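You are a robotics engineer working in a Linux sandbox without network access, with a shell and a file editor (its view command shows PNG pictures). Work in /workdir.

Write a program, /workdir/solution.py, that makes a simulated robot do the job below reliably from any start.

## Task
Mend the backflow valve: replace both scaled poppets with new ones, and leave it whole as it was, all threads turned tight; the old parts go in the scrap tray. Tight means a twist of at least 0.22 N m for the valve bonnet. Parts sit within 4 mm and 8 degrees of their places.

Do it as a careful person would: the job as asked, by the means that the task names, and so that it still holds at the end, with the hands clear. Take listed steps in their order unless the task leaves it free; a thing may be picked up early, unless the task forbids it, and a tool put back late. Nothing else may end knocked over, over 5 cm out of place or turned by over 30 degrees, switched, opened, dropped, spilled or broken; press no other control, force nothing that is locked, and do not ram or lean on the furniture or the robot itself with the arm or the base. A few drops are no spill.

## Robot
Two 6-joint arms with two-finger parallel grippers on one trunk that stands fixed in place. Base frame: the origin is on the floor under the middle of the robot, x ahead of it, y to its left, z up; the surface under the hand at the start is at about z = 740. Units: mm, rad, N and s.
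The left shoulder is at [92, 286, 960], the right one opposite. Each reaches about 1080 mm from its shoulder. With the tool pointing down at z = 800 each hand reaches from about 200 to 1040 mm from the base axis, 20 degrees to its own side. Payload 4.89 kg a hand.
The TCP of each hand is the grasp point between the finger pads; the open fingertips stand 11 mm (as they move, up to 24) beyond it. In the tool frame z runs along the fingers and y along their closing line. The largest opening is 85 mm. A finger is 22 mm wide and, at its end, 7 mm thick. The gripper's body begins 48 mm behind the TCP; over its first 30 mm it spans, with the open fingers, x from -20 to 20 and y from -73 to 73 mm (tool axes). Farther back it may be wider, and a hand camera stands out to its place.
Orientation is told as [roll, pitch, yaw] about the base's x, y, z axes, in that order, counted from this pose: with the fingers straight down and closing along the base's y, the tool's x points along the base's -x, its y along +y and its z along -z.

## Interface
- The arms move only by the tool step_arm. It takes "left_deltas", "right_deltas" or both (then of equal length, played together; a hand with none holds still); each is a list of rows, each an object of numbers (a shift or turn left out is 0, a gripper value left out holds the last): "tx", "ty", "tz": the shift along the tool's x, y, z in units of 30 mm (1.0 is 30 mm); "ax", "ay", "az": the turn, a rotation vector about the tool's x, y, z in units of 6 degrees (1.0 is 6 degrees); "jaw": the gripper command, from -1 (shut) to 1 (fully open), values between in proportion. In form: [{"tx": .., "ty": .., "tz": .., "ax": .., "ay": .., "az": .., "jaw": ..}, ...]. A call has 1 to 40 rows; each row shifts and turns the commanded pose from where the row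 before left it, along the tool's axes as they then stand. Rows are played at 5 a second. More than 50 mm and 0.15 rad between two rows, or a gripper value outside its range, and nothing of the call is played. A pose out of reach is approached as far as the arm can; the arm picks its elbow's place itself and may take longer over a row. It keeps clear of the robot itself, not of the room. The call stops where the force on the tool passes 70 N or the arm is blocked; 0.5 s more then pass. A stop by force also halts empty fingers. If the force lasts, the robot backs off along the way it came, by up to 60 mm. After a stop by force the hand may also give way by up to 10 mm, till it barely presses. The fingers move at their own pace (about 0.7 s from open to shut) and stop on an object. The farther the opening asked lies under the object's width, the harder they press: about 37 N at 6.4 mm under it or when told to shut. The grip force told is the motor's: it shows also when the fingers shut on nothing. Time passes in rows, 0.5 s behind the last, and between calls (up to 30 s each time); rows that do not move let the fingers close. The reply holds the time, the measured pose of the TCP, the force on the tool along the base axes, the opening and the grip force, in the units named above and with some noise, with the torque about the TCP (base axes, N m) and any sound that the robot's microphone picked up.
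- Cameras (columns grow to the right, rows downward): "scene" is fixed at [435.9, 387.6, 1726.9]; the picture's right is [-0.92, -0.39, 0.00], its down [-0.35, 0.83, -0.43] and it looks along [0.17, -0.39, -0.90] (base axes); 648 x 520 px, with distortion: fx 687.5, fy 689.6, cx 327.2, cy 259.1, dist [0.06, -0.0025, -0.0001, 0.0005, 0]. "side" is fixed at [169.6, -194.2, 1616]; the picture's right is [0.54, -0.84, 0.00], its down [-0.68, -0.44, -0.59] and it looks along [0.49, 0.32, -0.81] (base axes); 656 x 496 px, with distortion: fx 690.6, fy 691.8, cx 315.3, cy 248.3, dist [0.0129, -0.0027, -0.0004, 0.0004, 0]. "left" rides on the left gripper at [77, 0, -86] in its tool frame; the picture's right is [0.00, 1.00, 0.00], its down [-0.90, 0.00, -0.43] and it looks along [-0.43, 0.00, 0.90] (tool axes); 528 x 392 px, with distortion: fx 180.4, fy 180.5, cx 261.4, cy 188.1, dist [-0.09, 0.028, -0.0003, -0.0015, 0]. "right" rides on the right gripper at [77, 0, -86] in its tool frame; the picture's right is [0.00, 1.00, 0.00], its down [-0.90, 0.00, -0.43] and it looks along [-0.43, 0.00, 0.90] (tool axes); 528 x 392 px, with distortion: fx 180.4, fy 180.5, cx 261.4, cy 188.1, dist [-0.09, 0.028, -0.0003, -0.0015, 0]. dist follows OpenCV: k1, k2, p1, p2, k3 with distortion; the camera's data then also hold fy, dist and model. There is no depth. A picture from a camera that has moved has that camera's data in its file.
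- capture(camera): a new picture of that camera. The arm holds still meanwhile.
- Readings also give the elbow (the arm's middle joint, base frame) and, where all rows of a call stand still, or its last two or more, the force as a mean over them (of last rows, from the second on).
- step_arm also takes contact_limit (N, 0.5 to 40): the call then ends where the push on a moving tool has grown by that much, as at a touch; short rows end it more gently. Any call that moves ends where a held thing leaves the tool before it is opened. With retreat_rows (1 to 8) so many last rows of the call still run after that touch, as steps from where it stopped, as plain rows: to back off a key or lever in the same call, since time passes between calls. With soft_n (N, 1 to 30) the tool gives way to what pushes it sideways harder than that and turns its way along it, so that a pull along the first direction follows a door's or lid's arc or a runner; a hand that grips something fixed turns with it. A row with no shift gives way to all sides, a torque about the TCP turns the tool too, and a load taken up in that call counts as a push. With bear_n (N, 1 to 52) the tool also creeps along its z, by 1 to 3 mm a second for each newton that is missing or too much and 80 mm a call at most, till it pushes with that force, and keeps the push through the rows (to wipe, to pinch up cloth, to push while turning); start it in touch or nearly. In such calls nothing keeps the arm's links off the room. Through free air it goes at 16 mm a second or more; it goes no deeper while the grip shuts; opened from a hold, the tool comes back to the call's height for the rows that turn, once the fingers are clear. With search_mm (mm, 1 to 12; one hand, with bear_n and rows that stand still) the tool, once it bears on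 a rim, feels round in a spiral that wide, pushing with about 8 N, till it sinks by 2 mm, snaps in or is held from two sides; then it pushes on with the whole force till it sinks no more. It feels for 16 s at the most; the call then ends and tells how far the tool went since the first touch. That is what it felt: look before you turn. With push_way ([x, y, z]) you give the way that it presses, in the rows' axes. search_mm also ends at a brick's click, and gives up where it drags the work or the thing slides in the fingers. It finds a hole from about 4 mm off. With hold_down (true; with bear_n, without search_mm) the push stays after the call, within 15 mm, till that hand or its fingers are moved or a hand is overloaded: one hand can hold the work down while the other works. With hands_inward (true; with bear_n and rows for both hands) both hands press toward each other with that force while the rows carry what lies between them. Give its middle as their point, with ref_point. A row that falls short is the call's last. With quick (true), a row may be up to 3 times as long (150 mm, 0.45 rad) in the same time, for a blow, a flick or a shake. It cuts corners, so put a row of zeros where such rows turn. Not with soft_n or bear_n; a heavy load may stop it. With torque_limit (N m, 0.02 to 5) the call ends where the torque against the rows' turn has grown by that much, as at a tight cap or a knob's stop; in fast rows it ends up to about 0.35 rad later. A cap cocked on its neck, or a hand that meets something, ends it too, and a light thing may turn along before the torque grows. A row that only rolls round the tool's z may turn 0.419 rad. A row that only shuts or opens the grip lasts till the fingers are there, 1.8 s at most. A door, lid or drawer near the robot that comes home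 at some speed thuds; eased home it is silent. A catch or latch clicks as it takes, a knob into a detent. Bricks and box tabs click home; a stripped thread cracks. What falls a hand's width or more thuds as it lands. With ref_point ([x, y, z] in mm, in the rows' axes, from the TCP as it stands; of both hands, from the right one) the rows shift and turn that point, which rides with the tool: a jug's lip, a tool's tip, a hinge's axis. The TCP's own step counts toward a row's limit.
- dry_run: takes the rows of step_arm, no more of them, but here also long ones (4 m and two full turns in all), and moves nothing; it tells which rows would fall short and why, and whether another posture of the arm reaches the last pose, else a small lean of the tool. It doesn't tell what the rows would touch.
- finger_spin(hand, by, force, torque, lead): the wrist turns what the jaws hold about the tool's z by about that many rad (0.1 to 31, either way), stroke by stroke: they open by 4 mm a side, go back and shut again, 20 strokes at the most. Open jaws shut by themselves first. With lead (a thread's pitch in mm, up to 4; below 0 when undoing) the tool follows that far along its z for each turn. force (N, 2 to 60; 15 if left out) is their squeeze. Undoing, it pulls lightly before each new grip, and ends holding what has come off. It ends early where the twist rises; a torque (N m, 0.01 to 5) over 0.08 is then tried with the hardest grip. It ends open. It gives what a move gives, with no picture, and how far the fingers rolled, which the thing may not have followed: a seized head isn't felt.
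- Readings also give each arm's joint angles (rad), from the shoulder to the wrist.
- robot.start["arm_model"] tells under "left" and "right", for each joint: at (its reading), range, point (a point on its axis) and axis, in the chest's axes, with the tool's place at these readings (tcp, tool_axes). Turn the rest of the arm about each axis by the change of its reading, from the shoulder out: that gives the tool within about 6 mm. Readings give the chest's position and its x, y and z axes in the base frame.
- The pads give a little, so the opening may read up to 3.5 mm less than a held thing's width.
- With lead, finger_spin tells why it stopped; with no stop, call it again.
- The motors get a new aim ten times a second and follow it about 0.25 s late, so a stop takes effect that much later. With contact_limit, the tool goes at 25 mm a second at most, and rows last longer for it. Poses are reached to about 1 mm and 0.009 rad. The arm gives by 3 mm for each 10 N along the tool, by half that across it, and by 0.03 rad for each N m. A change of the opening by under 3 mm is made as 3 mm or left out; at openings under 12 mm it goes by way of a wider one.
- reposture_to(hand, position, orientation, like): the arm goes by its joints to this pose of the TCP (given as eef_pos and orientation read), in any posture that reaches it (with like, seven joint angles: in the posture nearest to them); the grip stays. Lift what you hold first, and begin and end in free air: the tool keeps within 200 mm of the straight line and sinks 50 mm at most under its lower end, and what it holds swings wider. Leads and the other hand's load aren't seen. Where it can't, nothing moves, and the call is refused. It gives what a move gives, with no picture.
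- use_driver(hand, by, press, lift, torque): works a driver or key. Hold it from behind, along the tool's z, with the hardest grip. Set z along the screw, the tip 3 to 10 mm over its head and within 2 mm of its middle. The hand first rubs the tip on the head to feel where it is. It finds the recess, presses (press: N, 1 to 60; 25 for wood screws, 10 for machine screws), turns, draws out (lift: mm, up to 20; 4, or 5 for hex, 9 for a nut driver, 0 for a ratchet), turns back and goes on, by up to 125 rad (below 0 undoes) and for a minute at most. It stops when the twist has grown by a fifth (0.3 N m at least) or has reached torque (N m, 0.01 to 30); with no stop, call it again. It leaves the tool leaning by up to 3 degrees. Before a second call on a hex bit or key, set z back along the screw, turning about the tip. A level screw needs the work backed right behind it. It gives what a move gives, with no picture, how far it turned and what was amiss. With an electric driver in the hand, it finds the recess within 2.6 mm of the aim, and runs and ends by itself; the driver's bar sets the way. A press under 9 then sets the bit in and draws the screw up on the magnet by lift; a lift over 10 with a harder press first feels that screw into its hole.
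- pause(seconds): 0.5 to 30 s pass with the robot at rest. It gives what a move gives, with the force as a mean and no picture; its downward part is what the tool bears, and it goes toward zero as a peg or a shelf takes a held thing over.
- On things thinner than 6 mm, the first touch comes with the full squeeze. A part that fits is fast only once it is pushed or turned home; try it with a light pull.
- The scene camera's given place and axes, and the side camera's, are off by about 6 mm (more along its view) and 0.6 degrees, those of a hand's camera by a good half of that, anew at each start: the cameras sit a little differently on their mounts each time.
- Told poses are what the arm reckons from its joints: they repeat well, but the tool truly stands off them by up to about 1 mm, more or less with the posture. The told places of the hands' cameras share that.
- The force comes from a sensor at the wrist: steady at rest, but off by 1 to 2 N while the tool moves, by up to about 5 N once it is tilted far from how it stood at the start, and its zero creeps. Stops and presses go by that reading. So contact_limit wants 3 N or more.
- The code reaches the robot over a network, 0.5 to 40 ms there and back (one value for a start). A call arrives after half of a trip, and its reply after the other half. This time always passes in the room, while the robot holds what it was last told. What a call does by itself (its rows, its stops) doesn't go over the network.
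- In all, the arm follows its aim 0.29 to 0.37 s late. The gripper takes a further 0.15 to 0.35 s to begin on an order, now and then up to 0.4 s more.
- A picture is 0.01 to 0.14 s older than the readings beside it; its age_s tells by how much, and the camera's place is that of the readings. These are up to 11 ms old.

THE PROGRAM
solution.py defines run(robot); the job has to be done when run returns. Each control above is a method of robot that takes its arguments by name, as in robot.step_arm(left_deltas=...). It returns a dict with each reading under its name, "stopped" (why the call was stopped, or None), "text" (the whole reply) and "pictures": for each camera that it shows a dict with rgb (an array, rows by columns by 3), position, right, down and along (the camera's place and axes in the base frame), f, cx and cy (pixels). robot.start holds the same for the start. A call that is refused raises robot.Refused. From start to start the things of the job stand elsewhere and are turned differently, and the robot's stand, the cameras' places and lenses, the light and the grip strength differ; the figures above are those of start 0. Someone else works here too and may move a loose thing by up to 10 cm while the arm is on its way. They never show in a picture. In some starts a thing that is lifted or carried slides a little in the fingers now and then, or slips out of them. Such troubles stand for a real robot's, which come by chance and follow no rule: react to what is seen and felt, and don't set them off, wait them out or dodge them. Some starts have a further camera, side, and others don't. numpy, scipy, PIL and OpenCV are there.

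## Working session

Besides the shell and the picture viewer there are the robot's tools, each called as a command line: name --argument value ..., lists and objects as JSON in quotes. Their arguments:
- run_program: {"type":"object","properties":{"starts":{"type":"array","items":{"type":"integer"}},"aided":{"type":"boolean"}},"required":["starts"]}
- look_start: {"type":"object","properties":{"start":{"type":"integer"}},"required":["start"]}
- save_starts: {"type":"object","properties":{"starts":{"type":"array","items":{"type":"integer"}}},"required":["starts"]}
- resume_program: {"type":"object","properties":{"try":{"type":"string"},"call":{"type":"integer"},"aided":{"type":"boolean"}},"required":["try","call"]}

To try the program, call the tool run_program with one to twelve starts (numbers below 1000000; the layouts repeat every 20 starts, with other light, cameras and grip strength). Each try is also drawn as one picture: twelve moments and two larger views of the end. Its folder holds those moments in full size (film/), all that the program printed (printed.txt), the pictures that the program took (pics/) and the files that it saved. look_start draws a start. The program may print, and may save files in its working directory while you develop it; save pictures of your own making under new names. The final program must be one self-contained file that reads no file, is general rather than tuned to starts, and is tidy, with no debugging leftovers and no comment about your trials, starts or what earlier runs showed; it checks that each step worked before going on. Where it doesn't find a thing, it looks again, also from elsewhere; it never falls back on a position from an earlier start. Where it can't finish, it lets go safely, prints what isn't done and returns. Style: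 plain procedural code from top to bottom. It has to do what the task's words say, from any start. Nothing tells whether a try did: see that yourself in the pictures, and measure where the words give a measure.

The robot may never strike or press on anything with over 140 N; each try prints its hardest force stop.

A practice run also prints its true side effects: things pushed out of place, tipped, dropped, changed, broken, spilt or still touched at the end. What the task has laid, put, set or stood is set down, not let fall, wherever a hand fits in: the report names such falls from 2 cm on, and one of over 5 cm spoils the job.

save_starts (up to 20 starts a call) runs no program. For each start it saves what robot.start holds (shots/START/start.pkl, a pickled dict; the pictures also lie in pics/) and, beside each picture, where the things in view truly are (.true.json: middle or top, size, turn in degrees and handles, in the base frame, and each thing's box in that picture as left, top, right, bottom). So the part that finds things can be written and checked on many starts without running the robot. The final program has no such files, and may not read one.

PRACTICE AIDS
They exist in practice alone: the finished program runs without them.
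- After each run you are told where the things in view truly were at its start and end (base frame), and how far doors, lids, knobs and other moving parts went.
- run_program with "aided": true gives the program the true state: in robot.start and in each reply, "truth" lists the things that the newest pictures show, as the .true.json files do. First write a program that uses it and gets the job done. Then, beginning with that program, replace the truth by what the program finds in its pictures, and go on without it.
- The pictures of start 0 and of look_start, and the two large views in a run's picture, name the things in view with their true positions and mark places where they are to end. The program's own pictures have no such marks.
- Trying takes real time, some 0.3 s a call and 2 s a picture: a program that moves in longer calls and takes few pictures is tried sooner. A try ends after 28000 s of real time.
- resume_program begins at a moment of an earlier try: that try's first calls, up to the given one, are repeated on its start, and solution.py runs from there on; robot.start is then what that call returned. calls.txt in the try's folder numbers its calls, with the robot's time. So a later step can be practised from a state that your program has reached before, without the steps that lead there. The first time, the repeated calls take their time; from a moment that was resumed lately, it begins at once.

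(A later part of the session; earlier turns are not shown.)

```bash
cd /workdir; for s in 5 6; do echo == $s; grep -n -B7 -A8 "left the tool" runs/007_start$s/printed.txt | cut -c1-250 | head -24; done; echo; grep -n -B4 -A3 "yaw -76\|yaw -78.0 w 26" runs/007_start5/printed.txt runs/007_start9/printed.txt | cut -c1-220 | head -24
```

```text
== 5
343-   DONE {'name': 'valve bonnet', 'centre': [695.0, -114.0, 831.0], 'size': [53.0, 53.0, 58.0], 'yaw': -152.0, 'tilt': 0, 'foot_top_z': [802.0, 860.0]}
344-mv l 448.7 p [695.0, -114.0, 922.3] o [0.002, 0.0, 0.006] F [0.3, -0.1, -0.2] T -0.02 w 56.9 g 0.0 e [0.  0.  0.3] | 
345-mv l 450.7 p [554.8, 24.9, 921.8] o [0.0, 0.0, 0.006] F [0.6, -0.5, -0.2] T -0.01 w 56.9 g 0.0 e [-0.2 -0.1 -0.2] | 
346-mv l 452.2 p [555.0, 26.0, 842.5] o [0.002, 0.0, 0.006] F [0.4, -0.1, 0.5] T 0.01 w 56.9 g 0.1 e [ 0.   0.  -0.5] | 
347-mv l 453.6 p [555.1, 25.7, 789.5] o [0.0, -0.001, -0.004] F [0.5, -0.3, 0.7] T 0.01 w 56.9 g 0.0 e [ 0.1 -0.3 -0.5] | 
348-grip 0 l 455.7 p [555.2, 25.6, 789.6] o [-0.002, 0.0, -0.004] F [0.7, -0.8, 0.4] T 0.01 w 39.1 g 25.7  | 
349-   HELD grip valve bonnet [ 0.2  0.4 20.6] tilt 0 yaw -150.0 w 39.1
350:mv l 456.9 p [554.5, 26.2, 914.7] o [0.0, -0.003, -0.004] F [0.2, -0.1, 0.2] T -0.02 w 28.8 g 0.0 e [-0.5  0.2 -7.3] | stopped in row 4 (left hand): the held thing left the tool; the commanded pose is now the measured one
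351-   HELD lift valve bonnet [  5.9 -11.2 145.7] tilt 0 yaw -144.0 w 28.8
352-mv l 458.8 p [694.7, -36.6, 921.5] o [0.0, 0.0, -0.005] F [0.2, -0.3, 0.1] T -0.01 w 0.0 g 21.1 e [-0.3 -0.6 -0.5] | 
353-   HELD over valve bonnet [ -0.7 -77.4  90.5] tilt 0 yaw -152.0 w 0.0
354-   LOST valve bonnet {'name': 'valve bonnet', 'centre': [695.0, -114.0, 831.0], 'size': [53.0, 53.0, 58.0], 'yaw': -152.0, 'tilt': 0, 'foot_top_z': [802.0, 860.0]}
355-   LOST at {'name': 'valve bonnet', 'centre': [695.0, -114.0, 831.0], 'size': [53.0, 53.0, 58.0], 'yaw': -152.0, 'tilt': 0, 'foot_top_z': [802.0, 860.0]}
356-pause l 461.4 p [694.8, -36.6, 922.6] o [0.0, -0.001, -0.004] F [-0.1, -0.3, 0.0] T -0.01 w 0.0 g 21.0  | 
357-   LOST at {'name': 'valve bonnet', 'centre': [695.0, -114.0, 831.0], 'size': [53.0, 53.0, 58.0], 'yaw': -152.0, 'tilt': 0, 'foot_top_z': [802.0, 860.0]}
358-gave up lost
== 6
303-   STANDS {'name': 'spring retainer', 'centre': [695.0, 114.0, 838.0], 'size': [27.0, 27.0, 12.0], 'yaw': -90.0, 'tilt': 0, 'foot_top_z': [832.0, 844.0]}
304-mv l 384.8 p [693.3, 114.3, 922.2] o [0.0, -0.001, 0.0] F [-0.5, -0.1, 0.2] T -0.05 w 44.7 g 0.0 e [-0.7  0.3  0.2] | 
305-mv l 386.6 p [555.4, 175.3, 922.0] o [0.0, -0.001, 0.0] F [0.2, 0.3, 0.7] T -0.03 w 55.6 g 0.0 e [0.4 0.3 0. ] | 
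306-mv l 388.0 p [554.7, 175.0, 843.2] o [0.0, -0.001, 0.0] F [-0.4, 0.1, 1.4] T 0.0 w 55.6 g 0.1 e [-0.3  0.   0.2] | 
307-mv l 389.4 p [554.9, 175.2, 790.1] o [0.0, -0.001, 0.0] F [0.0, 0.2, 0.8] T -0.02 w 55.6 g 0.0 e [-0.1  0.2  0.1] | 
308-grip 0 l 390.9 p [554.9, 175.1, 790.1] o [0.0, -0.001, 0.0] F [0.4, 0.3, 1.2] T -0.02 w 38.9 g 42.3  | 
309-   HELD grip valve bonnet [-0.1 -0.1 21.1] tilt 0 yaw -150.0 w 38.9
310:mv l 392.2 p [554.8, 175.2, 921.7] o [0.0, -0.001, 0.0] F [-0.6, 0.3, 0.2] T -0.03 w 0.0 g 32.9 e [-0.2  0.2 -0.3] | stopped in row 5 (left hand): the held thing left the tool; the commanded pose is now the measured one
311-   HELD lift valve bonnet [-58.  -50.2 156.8] tilt 95 yaw -145.0 w 0.0
312-   LOST valve bonnet {'name': 'valve bonnet', 'centre': [613.0, 125.0, 765.0], 'size': [53.0, 53.0, 58.0], 'yaw': -145.0, 'tilt': 95, 'foot_top_z': [727.0, 803.0]}
313-   LOST at {'name': 'valve bonnet', 'centre': [614.0, 125.0, 765.0], 'size': [53.0, 53.0, 58.0], 'yaw': -144.0, 'tilt': 95, 'foot_top_z': [727.0, 803.0]}
314-pause l 394.8 p [554.9, 175.2, 921.7] o [0.0, -0.001, 0.0] F [-0.6, 0.2, -0.1] T -0.03 w 0.0 g 33.1  | 
315-   LOST at {'name': 'valve bonnet', 'centre': [617.0, 127.0, 764.0], 'size': [53.0, 53.0, 58.0], 'yaw': -138.0, 'tilt': 96, 'foot_top_z': [729.0, 800.0]}
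316-gave up lost

runs/007_start5/printed.txt-144-   HELD grip spring retainer [-0.6  0.  19.2] tilt 0 yaw -90.0 w 26.8
runs/007_start5/printed.txt-145-mv l 208.6 p [695.2, -36.3, 922.2] o [0.003, -0.002, -0.005] F [-0.1, 0.2, -0.5] T -0.03 w 26.8 g 25.8 e [ 0.2 -0.3  0.2] | 
runs/007_start5/printed.txt-146-   HELD lift spring retainer [-0.8  0.2 19.2] tilt 0 yaw -90.0 w 26.8
runs/007_start5/printed.txt-147-mv l 211.0 p [555.7, 225.4, 921.6] o [0.002, 0.0, 0.002] F [0.2, -0.5, 0.3] T -0.01 w 25.9 g 26.2 e [ 0.7  0.4 -0.4] | 
runs/007_start5/printed.txt:148:   HELD over spring retainer [-0.3  0.6 18.6] tilt 0 yaw -76.0 w 25.9
runs/007_start5/printed.txt-149-mv l 212.9 p [555.1, 225.3, 770.6] o [0.002, 0.0, 0.002] F [-0.1, 0.2, 0.4] T 0.02 w 25.9 g 26.5 e [ 0.1  0.3 -0.4] | 
runs/007_start5/printed.txt:150:   HELD hover spring retainer [-0.9  0.7 18.6] tilt 0 yaw -76.0 w 25.9
runs/007_start5/printed.txt-151-dn l 214.3 p [555.6, 225.4, 764.8] o [0.002, 0.0, 0.002] F [-0.1, -0.5, 0.0] T 0.02 w 25.9 g 26.3 e [0.6 0.4 3.8] | stopped in row 3 (left hand): touch; .. the row's line, as far along as 
runs/007_start5/printed.txt-152-   PUT spring retainer dz -0.2
runs/007_start5/printed.txt-153-grip 45 l 215.7 p [555.6, 225.4, 764.8] o [0.002, 0.0, 0.002] F [-0.1, -0.6, 0.2] T 0.02 w 45.1 g 0.0  | 
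--
runs/007_start5/printed.txt-288-mv l 371.3 p [555.7, 225.5, 921.8] o [0.002, 0.004, 0.002] F [-0.1, 0.0, 0.3] T -0.01 w 44.9 g 0.1 e [ 0.7  0.5 -0.2] | 
runs/007_start5/printed.txt-289-mv l 372.9 p [556.6, 226.6, 796.8] o [0.002, 0.004, 0.002] F [0.5, 0.0, 0.9] T 0.0 w 44.9 g 0.1 e [ 0.6  0.6 -0.2] | 
runs/007_start5/printed.txt-290-mv l 374.2 p [555.9, 225.7, 765.1] o [0.002, 0.004, 0.002] F [0.2, 0.4, 0.0] T 0.01 w 44.9 g 0.1 e [-0.1 -0.3  0.1] | 
runs/007_start5/printed.txt-291-grip 0 l 376.0 p [556.0, 225.7, 765.2] o [0.002, 0.004, 0.002] F [0.3, 0.4, 0.0] T 0.01 w 25.9 g 25.7  | 
runs/007_start5/printed.txt:292:   HELD grip spring retainer [-0.1  0.3 19.2] tilt 0 yaw -76.0 w 25.9
runs/007_start5/printed.txt-293-mv l 377.9 p [556.1, 225.9, 921.4] o [0.002, 0.004, 0.002] F [0.2, -0.3, -0.3] T -0.03 w 25.9 g 26.3 e [ 0.1 -0.1 -0.6] | 
runs/007_start5/printed.txt:294:   HELD lift spring retainer [ 0.   0.1 19.4] tilt 0 yaw -76.0 w 25.9
runs/007_start5/printed.txt-295-mv l 380.4 p [693.8, -36.3, 921.8] o [0.002, 0.004, 0.002] F [0.1, -0.1, 0.2] T -0.02 w 25.9 g 26.1 e [-0.2 -0.3 -0.2] | 
runs/007_start5/printed.txt:296:   HELD over spring retainer [-0.3  0.3 18.8] tilt 0 yaw -76.0 w 25.9
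runs/007_start5/printed.txt-297-mv l 381.6 p [693.8, -36.2, 881.8] o [-0.004, -0.002, 0.002] F [0.5, 0.0, 0.4] T -0.01 w 25.9 g 26.0 e [-0.2 -0.2 -0.2] | 
runs/007_start5/printed.txt:298:   HELD hover spring retainer [-0.2  0.3 18.8] tilt 0 yaw -76.0 w 25.9
runs/007_start5/printed.txt-299-dn l 384.1 p [693.9, -36.4, 857.0] o [-0.002, 0.0, 0.002] F [0.3, -0.1, 0.7] T 0.0 w 25.9 g 25.8 e [-0.1 -0.4  4. ] | stopped in row 8 (left hand): touch; .. the row's line, as far along a
runs/007_start5/printed.txt-300-   PUT spring retainer dz 0.0
```

```bash
cd /workdir; ls runs/007_start1 | head -150 | tr '\n' ' '; cat > tmp/ld.py <<'E'
import pickle,glob,cv2,numpy as np
def load(f):
    d=pickle.load(open(f,'rb'))
    if d['pic']['rgb'].ndim<3: d['pic']['rgb']=cv2.imdecode(d['pic']['rgb'],1)
    d['f']=f
    return d
def files(s,tag='*',run='007'):
    return sorted(glob.glob(f'/workdir/runs/{run}_start{s}/s*_{tag}.pkl'))
def sheet(ims,cols,out,scale=1.0,labels=None):
    ims=[cv2.resize(i,None,fx=scale,fy=scale,interpolation=cv2.INTER_CUBIC if scale>1 else cv2.INTER_AREA) for i in ims]
    h=max(i.shape[0] for i in ims); w=max(i.shape[1] for i in ims)
    rows=(len(ims)+cols-1)//cols
    G=np.zeros((rows*h,cols*w,3),np.uint8)
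    for k,i in enumerate(ims):
        i=np.ascontiguousarray(i)
        if labels: cv2.putText(i,str(labels[k]),(3,13),0,0.45,(255,255,0),1)
        G[k//cols*h:k//cols*h+i.shape[0],k%cols*w:k%cols*w+i.shape[1]]=i
    cv2.imwrite(out,G[...,::-1])
E
cd tmp; python - <<'E'
from ld import *
fs=files(1)
d=load(fs[0]); print({k:(v if k!='rgb' else v.shape) for k,v in d['pic'].items()}); print(d['truth'])
sel=[f for f in fs if any(t in f for t in ('_cal',))][:6]+[f for f in fs if 'bonnet_tight' in f][:1]+[f for f in fs if 'high_retainer' in f][:1]+[f for f in fs if 'high_spring' in f][:1]
sheet([load(f)['pic']['rgb'] for f in sel],3,'g.png',1.0,[f.split('/')[-1] for f in sel])
E
```

```text
calls.txt film film.png pics printed.txt s001_cal.pkl s002_cal.pkl s003_cal.pkl s004_cal.pkl s005_cal.pkl s006_scene.pkl s007_cal.pkl s008_cal.pkl s009_cal.pkl s010_cal.pkl s011_cal.pkl s012_bonnet_tight.pkl s013_grip_bonnet.pkl s014_lift_bonnet.pkl s015_over_bonnet.pkl s016_hover_bonnet.pkl s017_put_bonnet.pkl s018_bonnet_tight.pkl s019_grip_bonnet.pkl s020_lift_bonnet.pkl s021_over_bonnet.pkl s022_hover_bonnet.pkl s023_put_bonnet.pkl s024_high_retainer.pkl s025_low_retainer.pkl s026_at_retainer.pkl s027_grip_retainer.pkl s028_lift_retainer.pkl s029_over_retainer.pkl s030_hover_retainer.pkl s031_put_retainer.pkl s032_high_spring.pkl s033_low_spring.pkl s034_at_spring.pkl s035_grip_spring.pkl s036_lift_spring.pkl s037_over_spring.pkl s038_hover_spring.pkl s039_put_spring.pkl s040_high_poppet.pkl s041_low_poppet.pkl s042_at_poppet.pkl s043_grip_poppet.pkl s044_lift_poppet.pkl s045_tray.pkl s046_over_poppet.pkl s047_hover_poppet.pkl s048_put_poppet.pkl s049_high_retainer.pkl s050_low_retainer.pkl s051_at_retainer.pkl s052_grip_retainer.pkl s053_lift_retainer.pkl s054_over_retainer.pkl s055_hover_retainer.pkl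 s056_put_retainer.pkl s057_high_spring.pkl s058_low_spring.pkl s059_at_spring.pkl s060_grip_spring.pkl s061_lift_spring.pkl s062_over_spring.pkl s063_hover_spring.pkl s064_put_spring.pkl s065_high_poppet.pkl s066_low_poppet.pkl s067_at_poppet.pkl s068_grip_poppet.pkl s069_lift_poppet.pkl s070_tray.pkl s071_over_poppet.pkl s072_hover_poppet.pkl s073_put_poppet.pkl s074_high_poppet.pkl s075_low_poppet.pkl s076_at_poppet.pkl s077_grip_poppet.pkl s078_lift_poppet.pkl s079_over_poppet.pkl s080_hover_poppet.pkl s081_put_poppet.pkl s082_high_poppet.pkl s083_low_poppet.pkl s084_at_poppet.pkl s085_grip_poppet.pkl s086_lift_poppet.pkl s087_over_poppet.pkl s088_hover_poppet.pkl s089_put_poppet.pkl s090_stem.pkl s091_high_spring.pkl s092_low_spring.pkl s093_at_spring.pkl s094_grip_spring.pkl s095_lift_spring.pkl s096_over_spring.pkl s097_hover_spring.pkl s098_put_spring.pkl s099_stem.pkl s100_high_spring.pkl s101_low_spring.pkl s102_at_spring.pkl s103_grip_spring.pkl s104_lift_spring.pkl s105_over_spring.pkl s106_hover_spring.pkl s107_put_spring.pkl s108_stem.pkl s109_high_retainer.pkl s110_low_retainer.pkl s111_at_retainer.pkl s112_grip_retainer.pkl s113_lift_retainer.pkl s114_over_retainer.pkl s115_hover_retainer.pkl s116_put_retainer.pkl s117_stem.pkl s118_high_retainer.pkl s119_low_retainer.pkl s120_at_retainer.pkl s121_grip_retainer.pkl s122_lift_retainer.pkl s123_over_retainer.pkl s124_hover_retainer.pkl s125_put_retainer.pkl s126_high_bonnet.pkl s127_low_bonnet.pkl s128_at_bonnet.pkl s129_grip_bonnet.pkl s130_lift_bonnet.pkl s131_over_bonnet.pkl s132_hover_bonnet.pkl s133_screwing.pkl s134_screwing.pkl s135_screwing.pkl s136_bonnet_done.pkl s137_high_bonnet.pkl s138_low_bonnet.pkl s139_at_bonnet.pkl s140_grip_bonnet.pkl s141_lift_bonnet.pkl s142_over_bonnet.pkl s143_hover_bonnet.pkl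 s144_screwing.pkl s145_screwing.pkl {'position': array([ 517.9,  -74.7, 1064.8]), 'right': array([-0.0013,  1.    , -0.0031]), 'down': array([0.902 , 0.0025, 0.4317]), 'along': array([ 0.4317, -0.0022, -0.902 ]), 'f': 180.4, 'cx': 261.4, 'cy': 188.1, 'fy': 180.5, 'dist': array([-0.09  ,  0.028 , -0.0003, -0.0015,  0.    ]), 'model': 'radial', 'age_s': 0.026, 'rgb': (392, 528, 3)}
[{'name': 'poppet', 'centre': [505.0, -109.0, 774.0], 'size': [32.0, 32.0, 68.0], 'yaw': 5.0, 'tilt': 0, 'foot_top_z': [740.0, 808.0]}, {'name': 'poppet', 'centre': [776.0, -416.0, 774.0], 'size': [32.0, 32.0, 68.0], 'yaw': 166.0, 'tilt': 0, 'foot_top_z': [740.0, 808.0]}, {'name': 'valve bonnet', 'centre': [595.0, -36.0, 831.0], 'size': [53.0, 53.0, 58.0], 'yaw': -90.0, 'tilt': 0, 'foot_top_z': [802.0, 860.0]}, {'name': 'valve bonnet', 'centre': [595.0, -114.0, 831.0], 'size': [53.0, 53.0, 58.0], 'yaw': -90.0, 'tilt': 0, 'foot_top_z': [802.0, 860.0]}, {'name': 'scrap', 'top': [635.0, 225.0, 744.0], 'size': [134.0, 164.0], 'yaw': -90.0}, {'name': 'leaflet', 'centre': [913.0, -9.0, 873.0], 'size': [420.0, 193.0, 265.0], 'yaw': -90.0, 'tilt': 0, 'foot_top_z': [740.0, 1005.0]}, {'name': 'scrap tray', 'centre': [635.0, 225.0, 752.0], 'size': [140.0, 170.0, 25.0], 'yaw': -90.0, 'tilt': 0, 'foot_top_z': [740.0, 765.0]}]
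```

View /workdir/tmp/g.png

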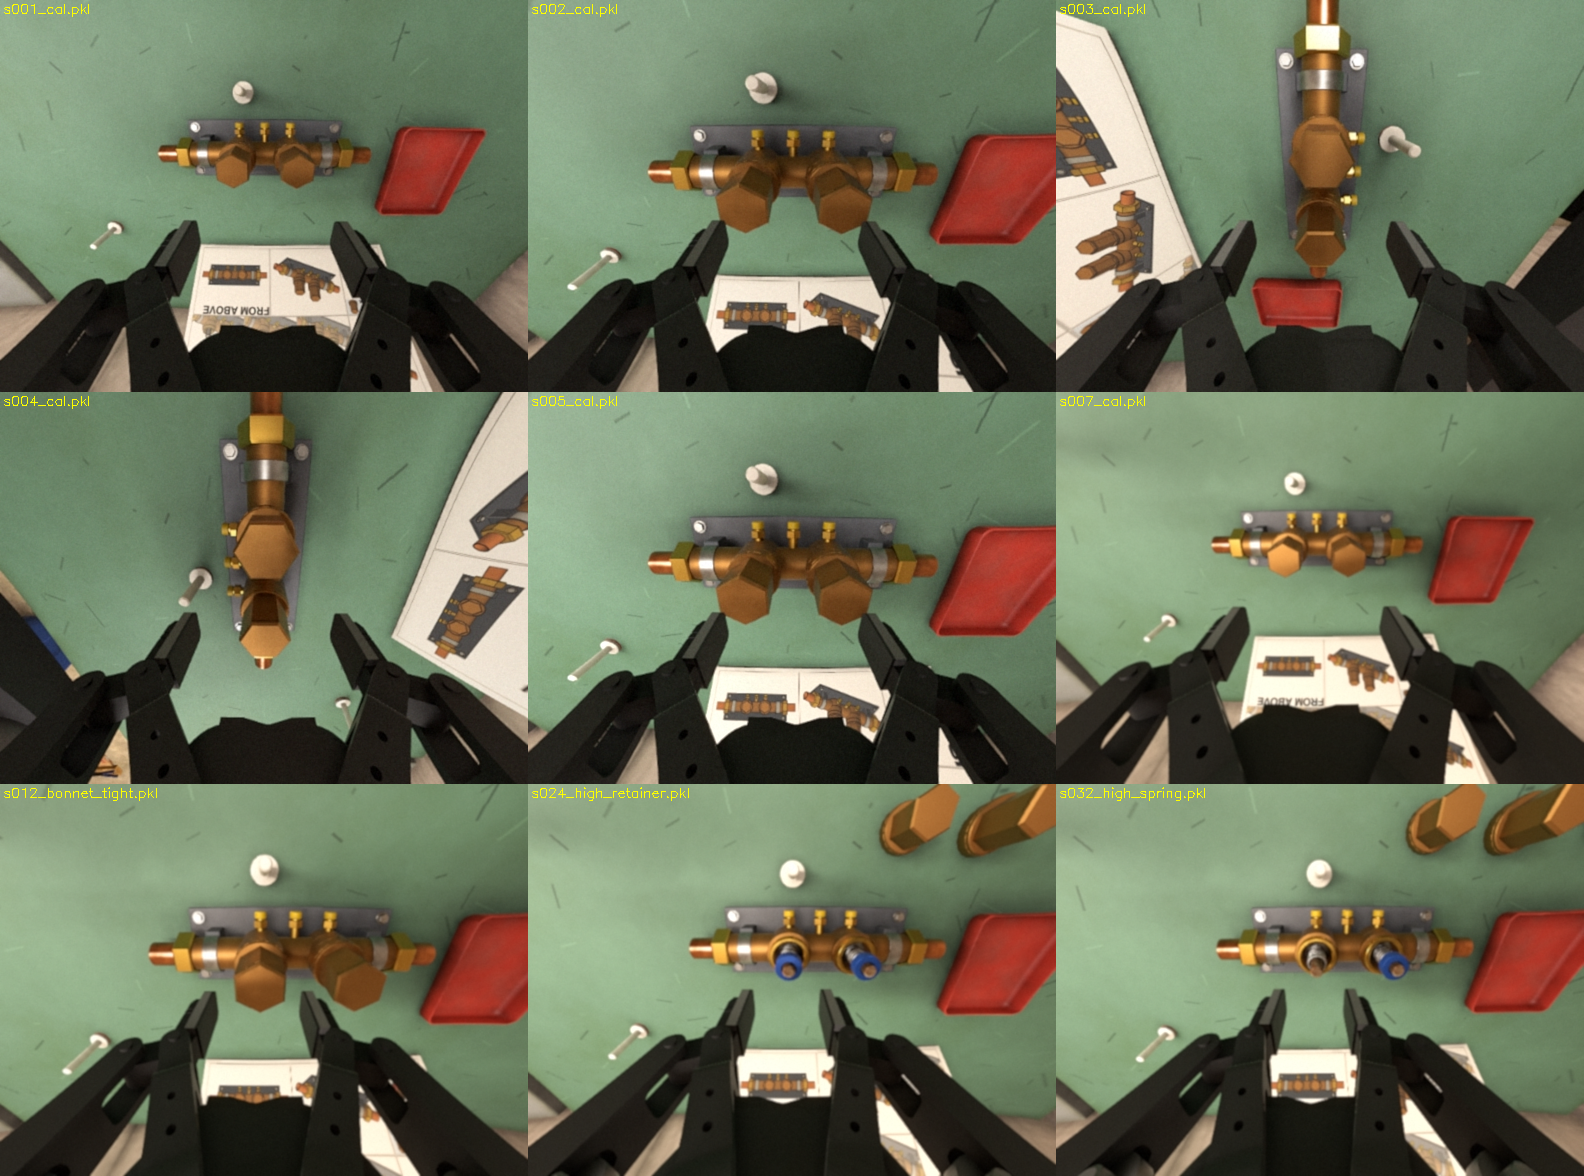

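```bash
cd /workdir/tmp; python - <<'E'
from ld import *
fs=files(1)
n=[25,33,41,75,90,92,110,127,108, 26,34,42,76,99,93,111,128,117, 28,36,44,78,80,95,113,130,132]
sel=[[f for f in fs if '/s%03d_'%k in f][0] for k in n]
sel=[sel[i] for i in (0,1,2,3,4,5,6,7,8,9,10,11,12,14,15,16,18,19,20,21,22,25,26)]
sheet([load(f)['pic']['rgb'][110:270,190:335] for f in sel],6,'g.png',1.8,[f.split('/')[-1][:-4] for f in sel])
E
```

```text
(no output)
```

View /workdir/tmp/g.png

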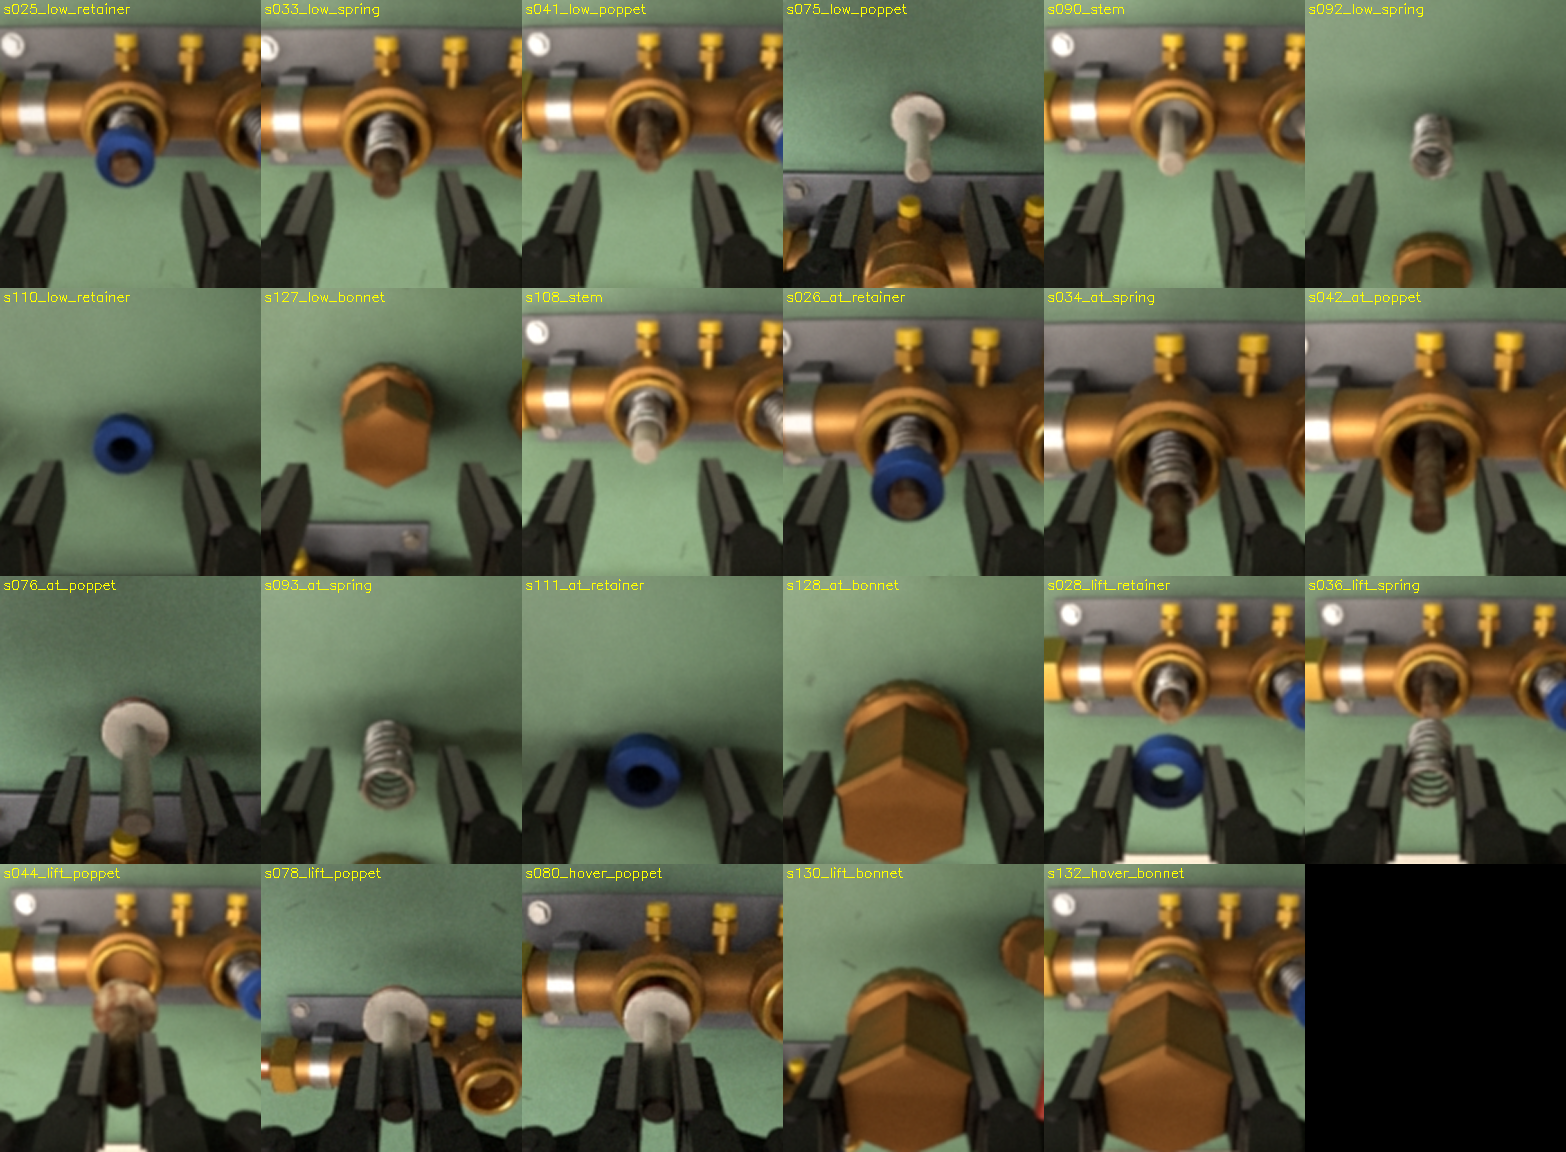

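```bash
cd /workdir/tmp; python - <<'E'
from ld import *
sel=[files(s,'scene')[0] for s in (1,2,3,4,6,7,9,11)]
ims=[cv2.resize(load(f)['pic']['rgb'],(396,318),interpolation=cv2.INTER_AREA) for f in sel]
sel2=[files(s,'tray')[k] for s,k in ((1,0),(2,1),(6,1))]+[files(6,'lost')[-1]]
ims+=[cv2.resize(load(f)['pic']['rgb'],(396,294),interpolation=cv2.INTER_AREA) for f in sel2]
sheet(ims,4,'g.png',1.0,[f.split('_start')[-1][:-4] for f in sel+sel2])
import pickle
for s in range(20):
    st=pickle.load(open(f'../shots/{s}/start.pkl','rb'))
    print(s,st['left_eef_pos'],st['right_eef_pos'],st['left_orientation'][2],st['right_orientation'][2],np.round(st['pictures']['scene']['position']), 'side' in st['pictures'], st['chest position'])
E
```

```text
0 [524.8, 394.1, 1045.5] [554.5, -80.2, 1110.8] 0.003 0.0 [ 436.  388. 1727.] True [-0.0, 0.3, 959.9]
1 [603.8, 261.2, 1144.0] [607.4, -376.3, 1045.6] 0.001 0.0 [ 230.  -10. 1809.] True [0.0, 0.1, 960.1]
2 [652.8, 305.9, 1063.3] [546.0, -248.1, 1039.5] 0.0 0.0 [ 359.  -46. 1812.] True [-0.0, 0.1, 960.2]
3 [532.3, 174.6, 1080.7] [500.2, -252.8, 1114.4] 0.0 0.0 [ 447. -167. 1732.] True [-0.1, 0.1, 959.9]
4 [645.0, 352.6, 1060.3] [680.8, -294.9, 1053.4] 0.0 0.002 [ 394.  143. 1776.] True [0.1, -0.0, 960.1]
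5 [525.3, 195.5, 1138.9] [531.1, -347.6, 1134.4] 0.0 0.0 [ 381.   70. 1777.] True [0.0, -0.1, 959.9]
6 [544.3, 346.4, 1125.6] [550.8, -104.6, 1078.5] 0.0 0.0 [ 498. -106. 1772.] True [0.0, 0.1, 960.1]
7 [599.0, 277.1, 1041.3] [515.8, -219.8, 1078.0] 0.0 0.0 [ 377.  -92. 1710.] True [-0.0, -0.0, 959.9]
8 [517.9, 214.9, 1073.4] [508.4, -235.5, 1109.1] 0.0 0.0 [ 330. -122. 1714.] True [-0.1, 0.0, 960.0]
9 [536.6, 414.2, 1122.6] [542.1, -142.2, 1140.0] -0.002 0.0 [ 474.  263. 1765.] True [-0.2, -0.0, 959.9]
10 [543.4, 269.5, 1135.0] [513.7, -224.8, 1111.1] 0.0 0.0 [ 409. -216. 1836.] True [0.0, -0.1, 960.0]
11 [668.7, 275.9, 1049.8] [585.9, -255.3, 1121.7] 0.0 0.0 [ 364.   39. 1770.] True [-0.1, -0.1, 960.0]
12 [546.4, 122.2, 1076.9] [587.2, -431.8, 1097.2] 0.004 -0.004 [ 766.  -35. 1828.] True [-0.2, 0.2, 959.9]
13 [570.4, 195.6, 1110.8] [531.4, -178.4, 1123.1] 0.0 0.0 [ 328.  110. 1758.] True [0.1, 0.1, 960.1]
14 [527.8, 189.3, 1122.0] [622.7, -326.1, 1143.1] 0.0 0.0 [ 324. -140. 1712.] True [0.0, -0.0, 960.0]
15 [563.6, 201.5, 1102.5] [608.9, -305.2, 1142.7] 0.0 0.002 [ 362.   17. 1781.] True [-0.1, -0.1, 960.0]
16 [513.2, 224.8, 1054.6] [593.8, -229.6, 1059.3] 0.0 0.0 [ 502.  226. 1729.] True [-0.2, 0.2, 960.2]
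17 [542.8, 136.4, 1069.7] [594.5, -323.7, 1124.7] -0.002 0.0 [ 628. -112. 1760.] True [-0.0, 0.0, 960.1]
18 [592.1, 294.2, 1125.4] [518.9, -212.1, 1091.3] 0.0 0.0 [ 285.  185. 1682.] True [-0.0, 0.2, 959.8]
19 [535.1, 165.7, 1061.6] [601.5, -251.8, 1136.3] 0.0 0.0 [ 417.   64. 1829.] True [-0.1, -0.1, 960.2]
```

View /workdir/tmp/g.png

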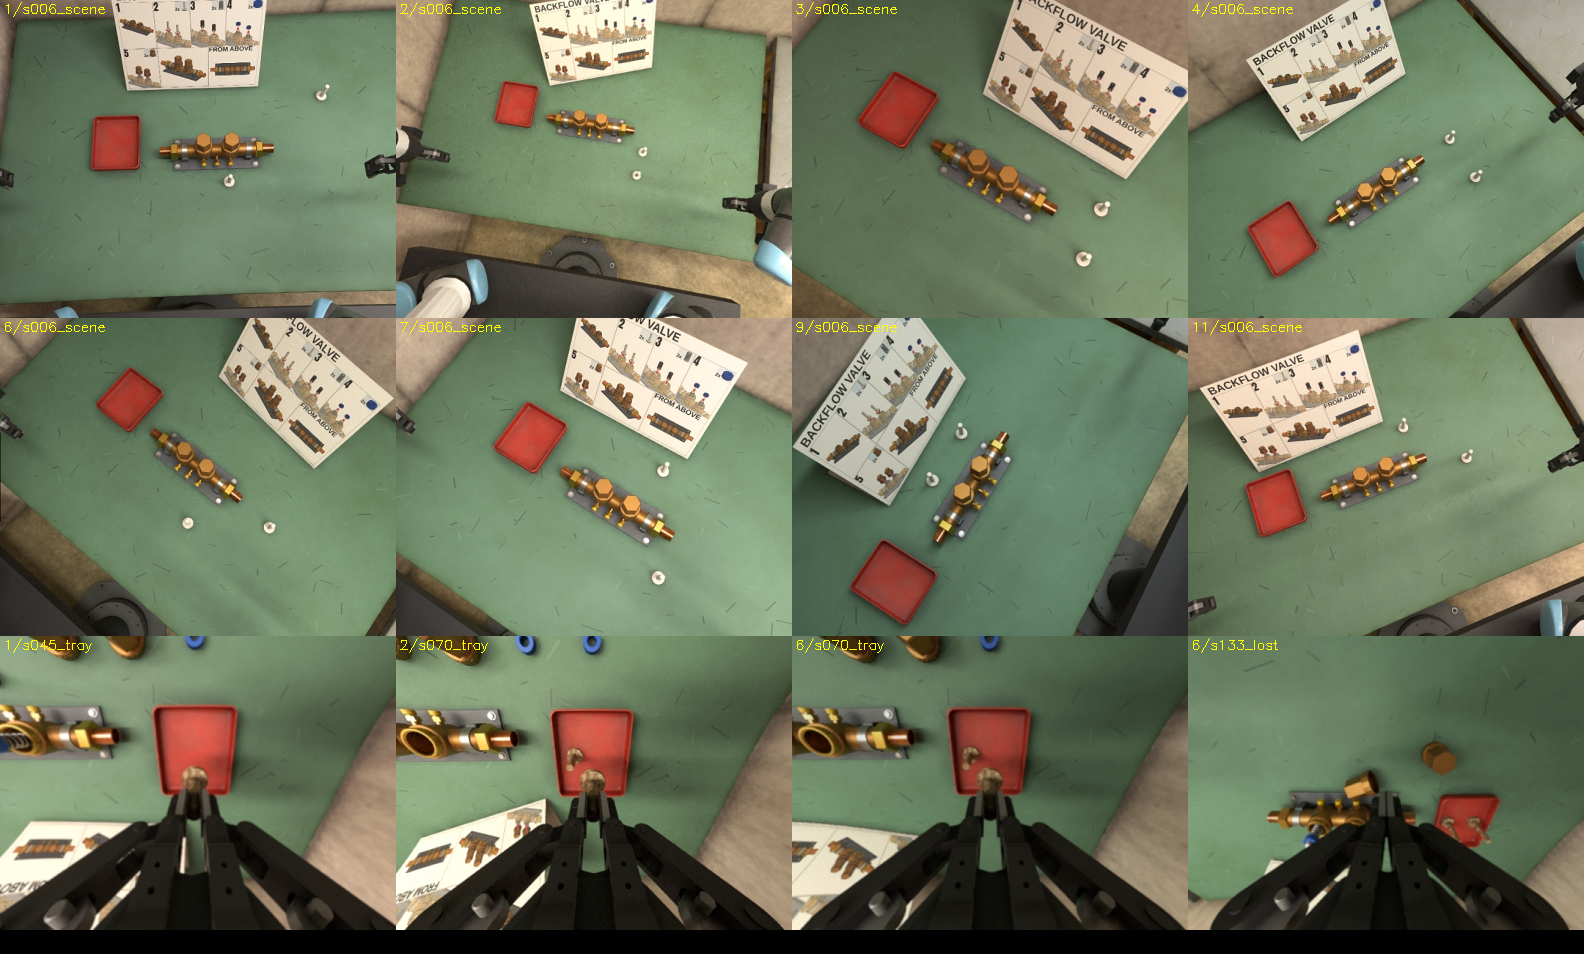

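```bash
cd /workdir/tmp; python - <<'E'
from ld import *
ims=[]
for s in (2,7,10):
    ims.append(load(files(s,'bonnet_tight')[0])['pic']['rgb'][140:236,214:310])
    ims.append(load(files(s,'low_bonnet')[0])['pic']['rgb'][135:231,214:310])
    ims.append(load(files(s,'at_bonnet')[0])['pic']['rgb'][160:276,204:320][10:106,10:106])
ims.append(load(files(6,'lost')[-1])['pic']['rgb'][150:246,180:276])
ims.append(load(files(5,'lift_bonnet')[-1])['pic']['rgb'][110:206,200:296])
d=load(files(2,'put_bonnet')[1]); ims.append(load(files(2,'cal')[7])['pic']['rgb'][110:206,214:310])
sheet(ims,4,'g.png',4)
E
```

```text
(no output)
```

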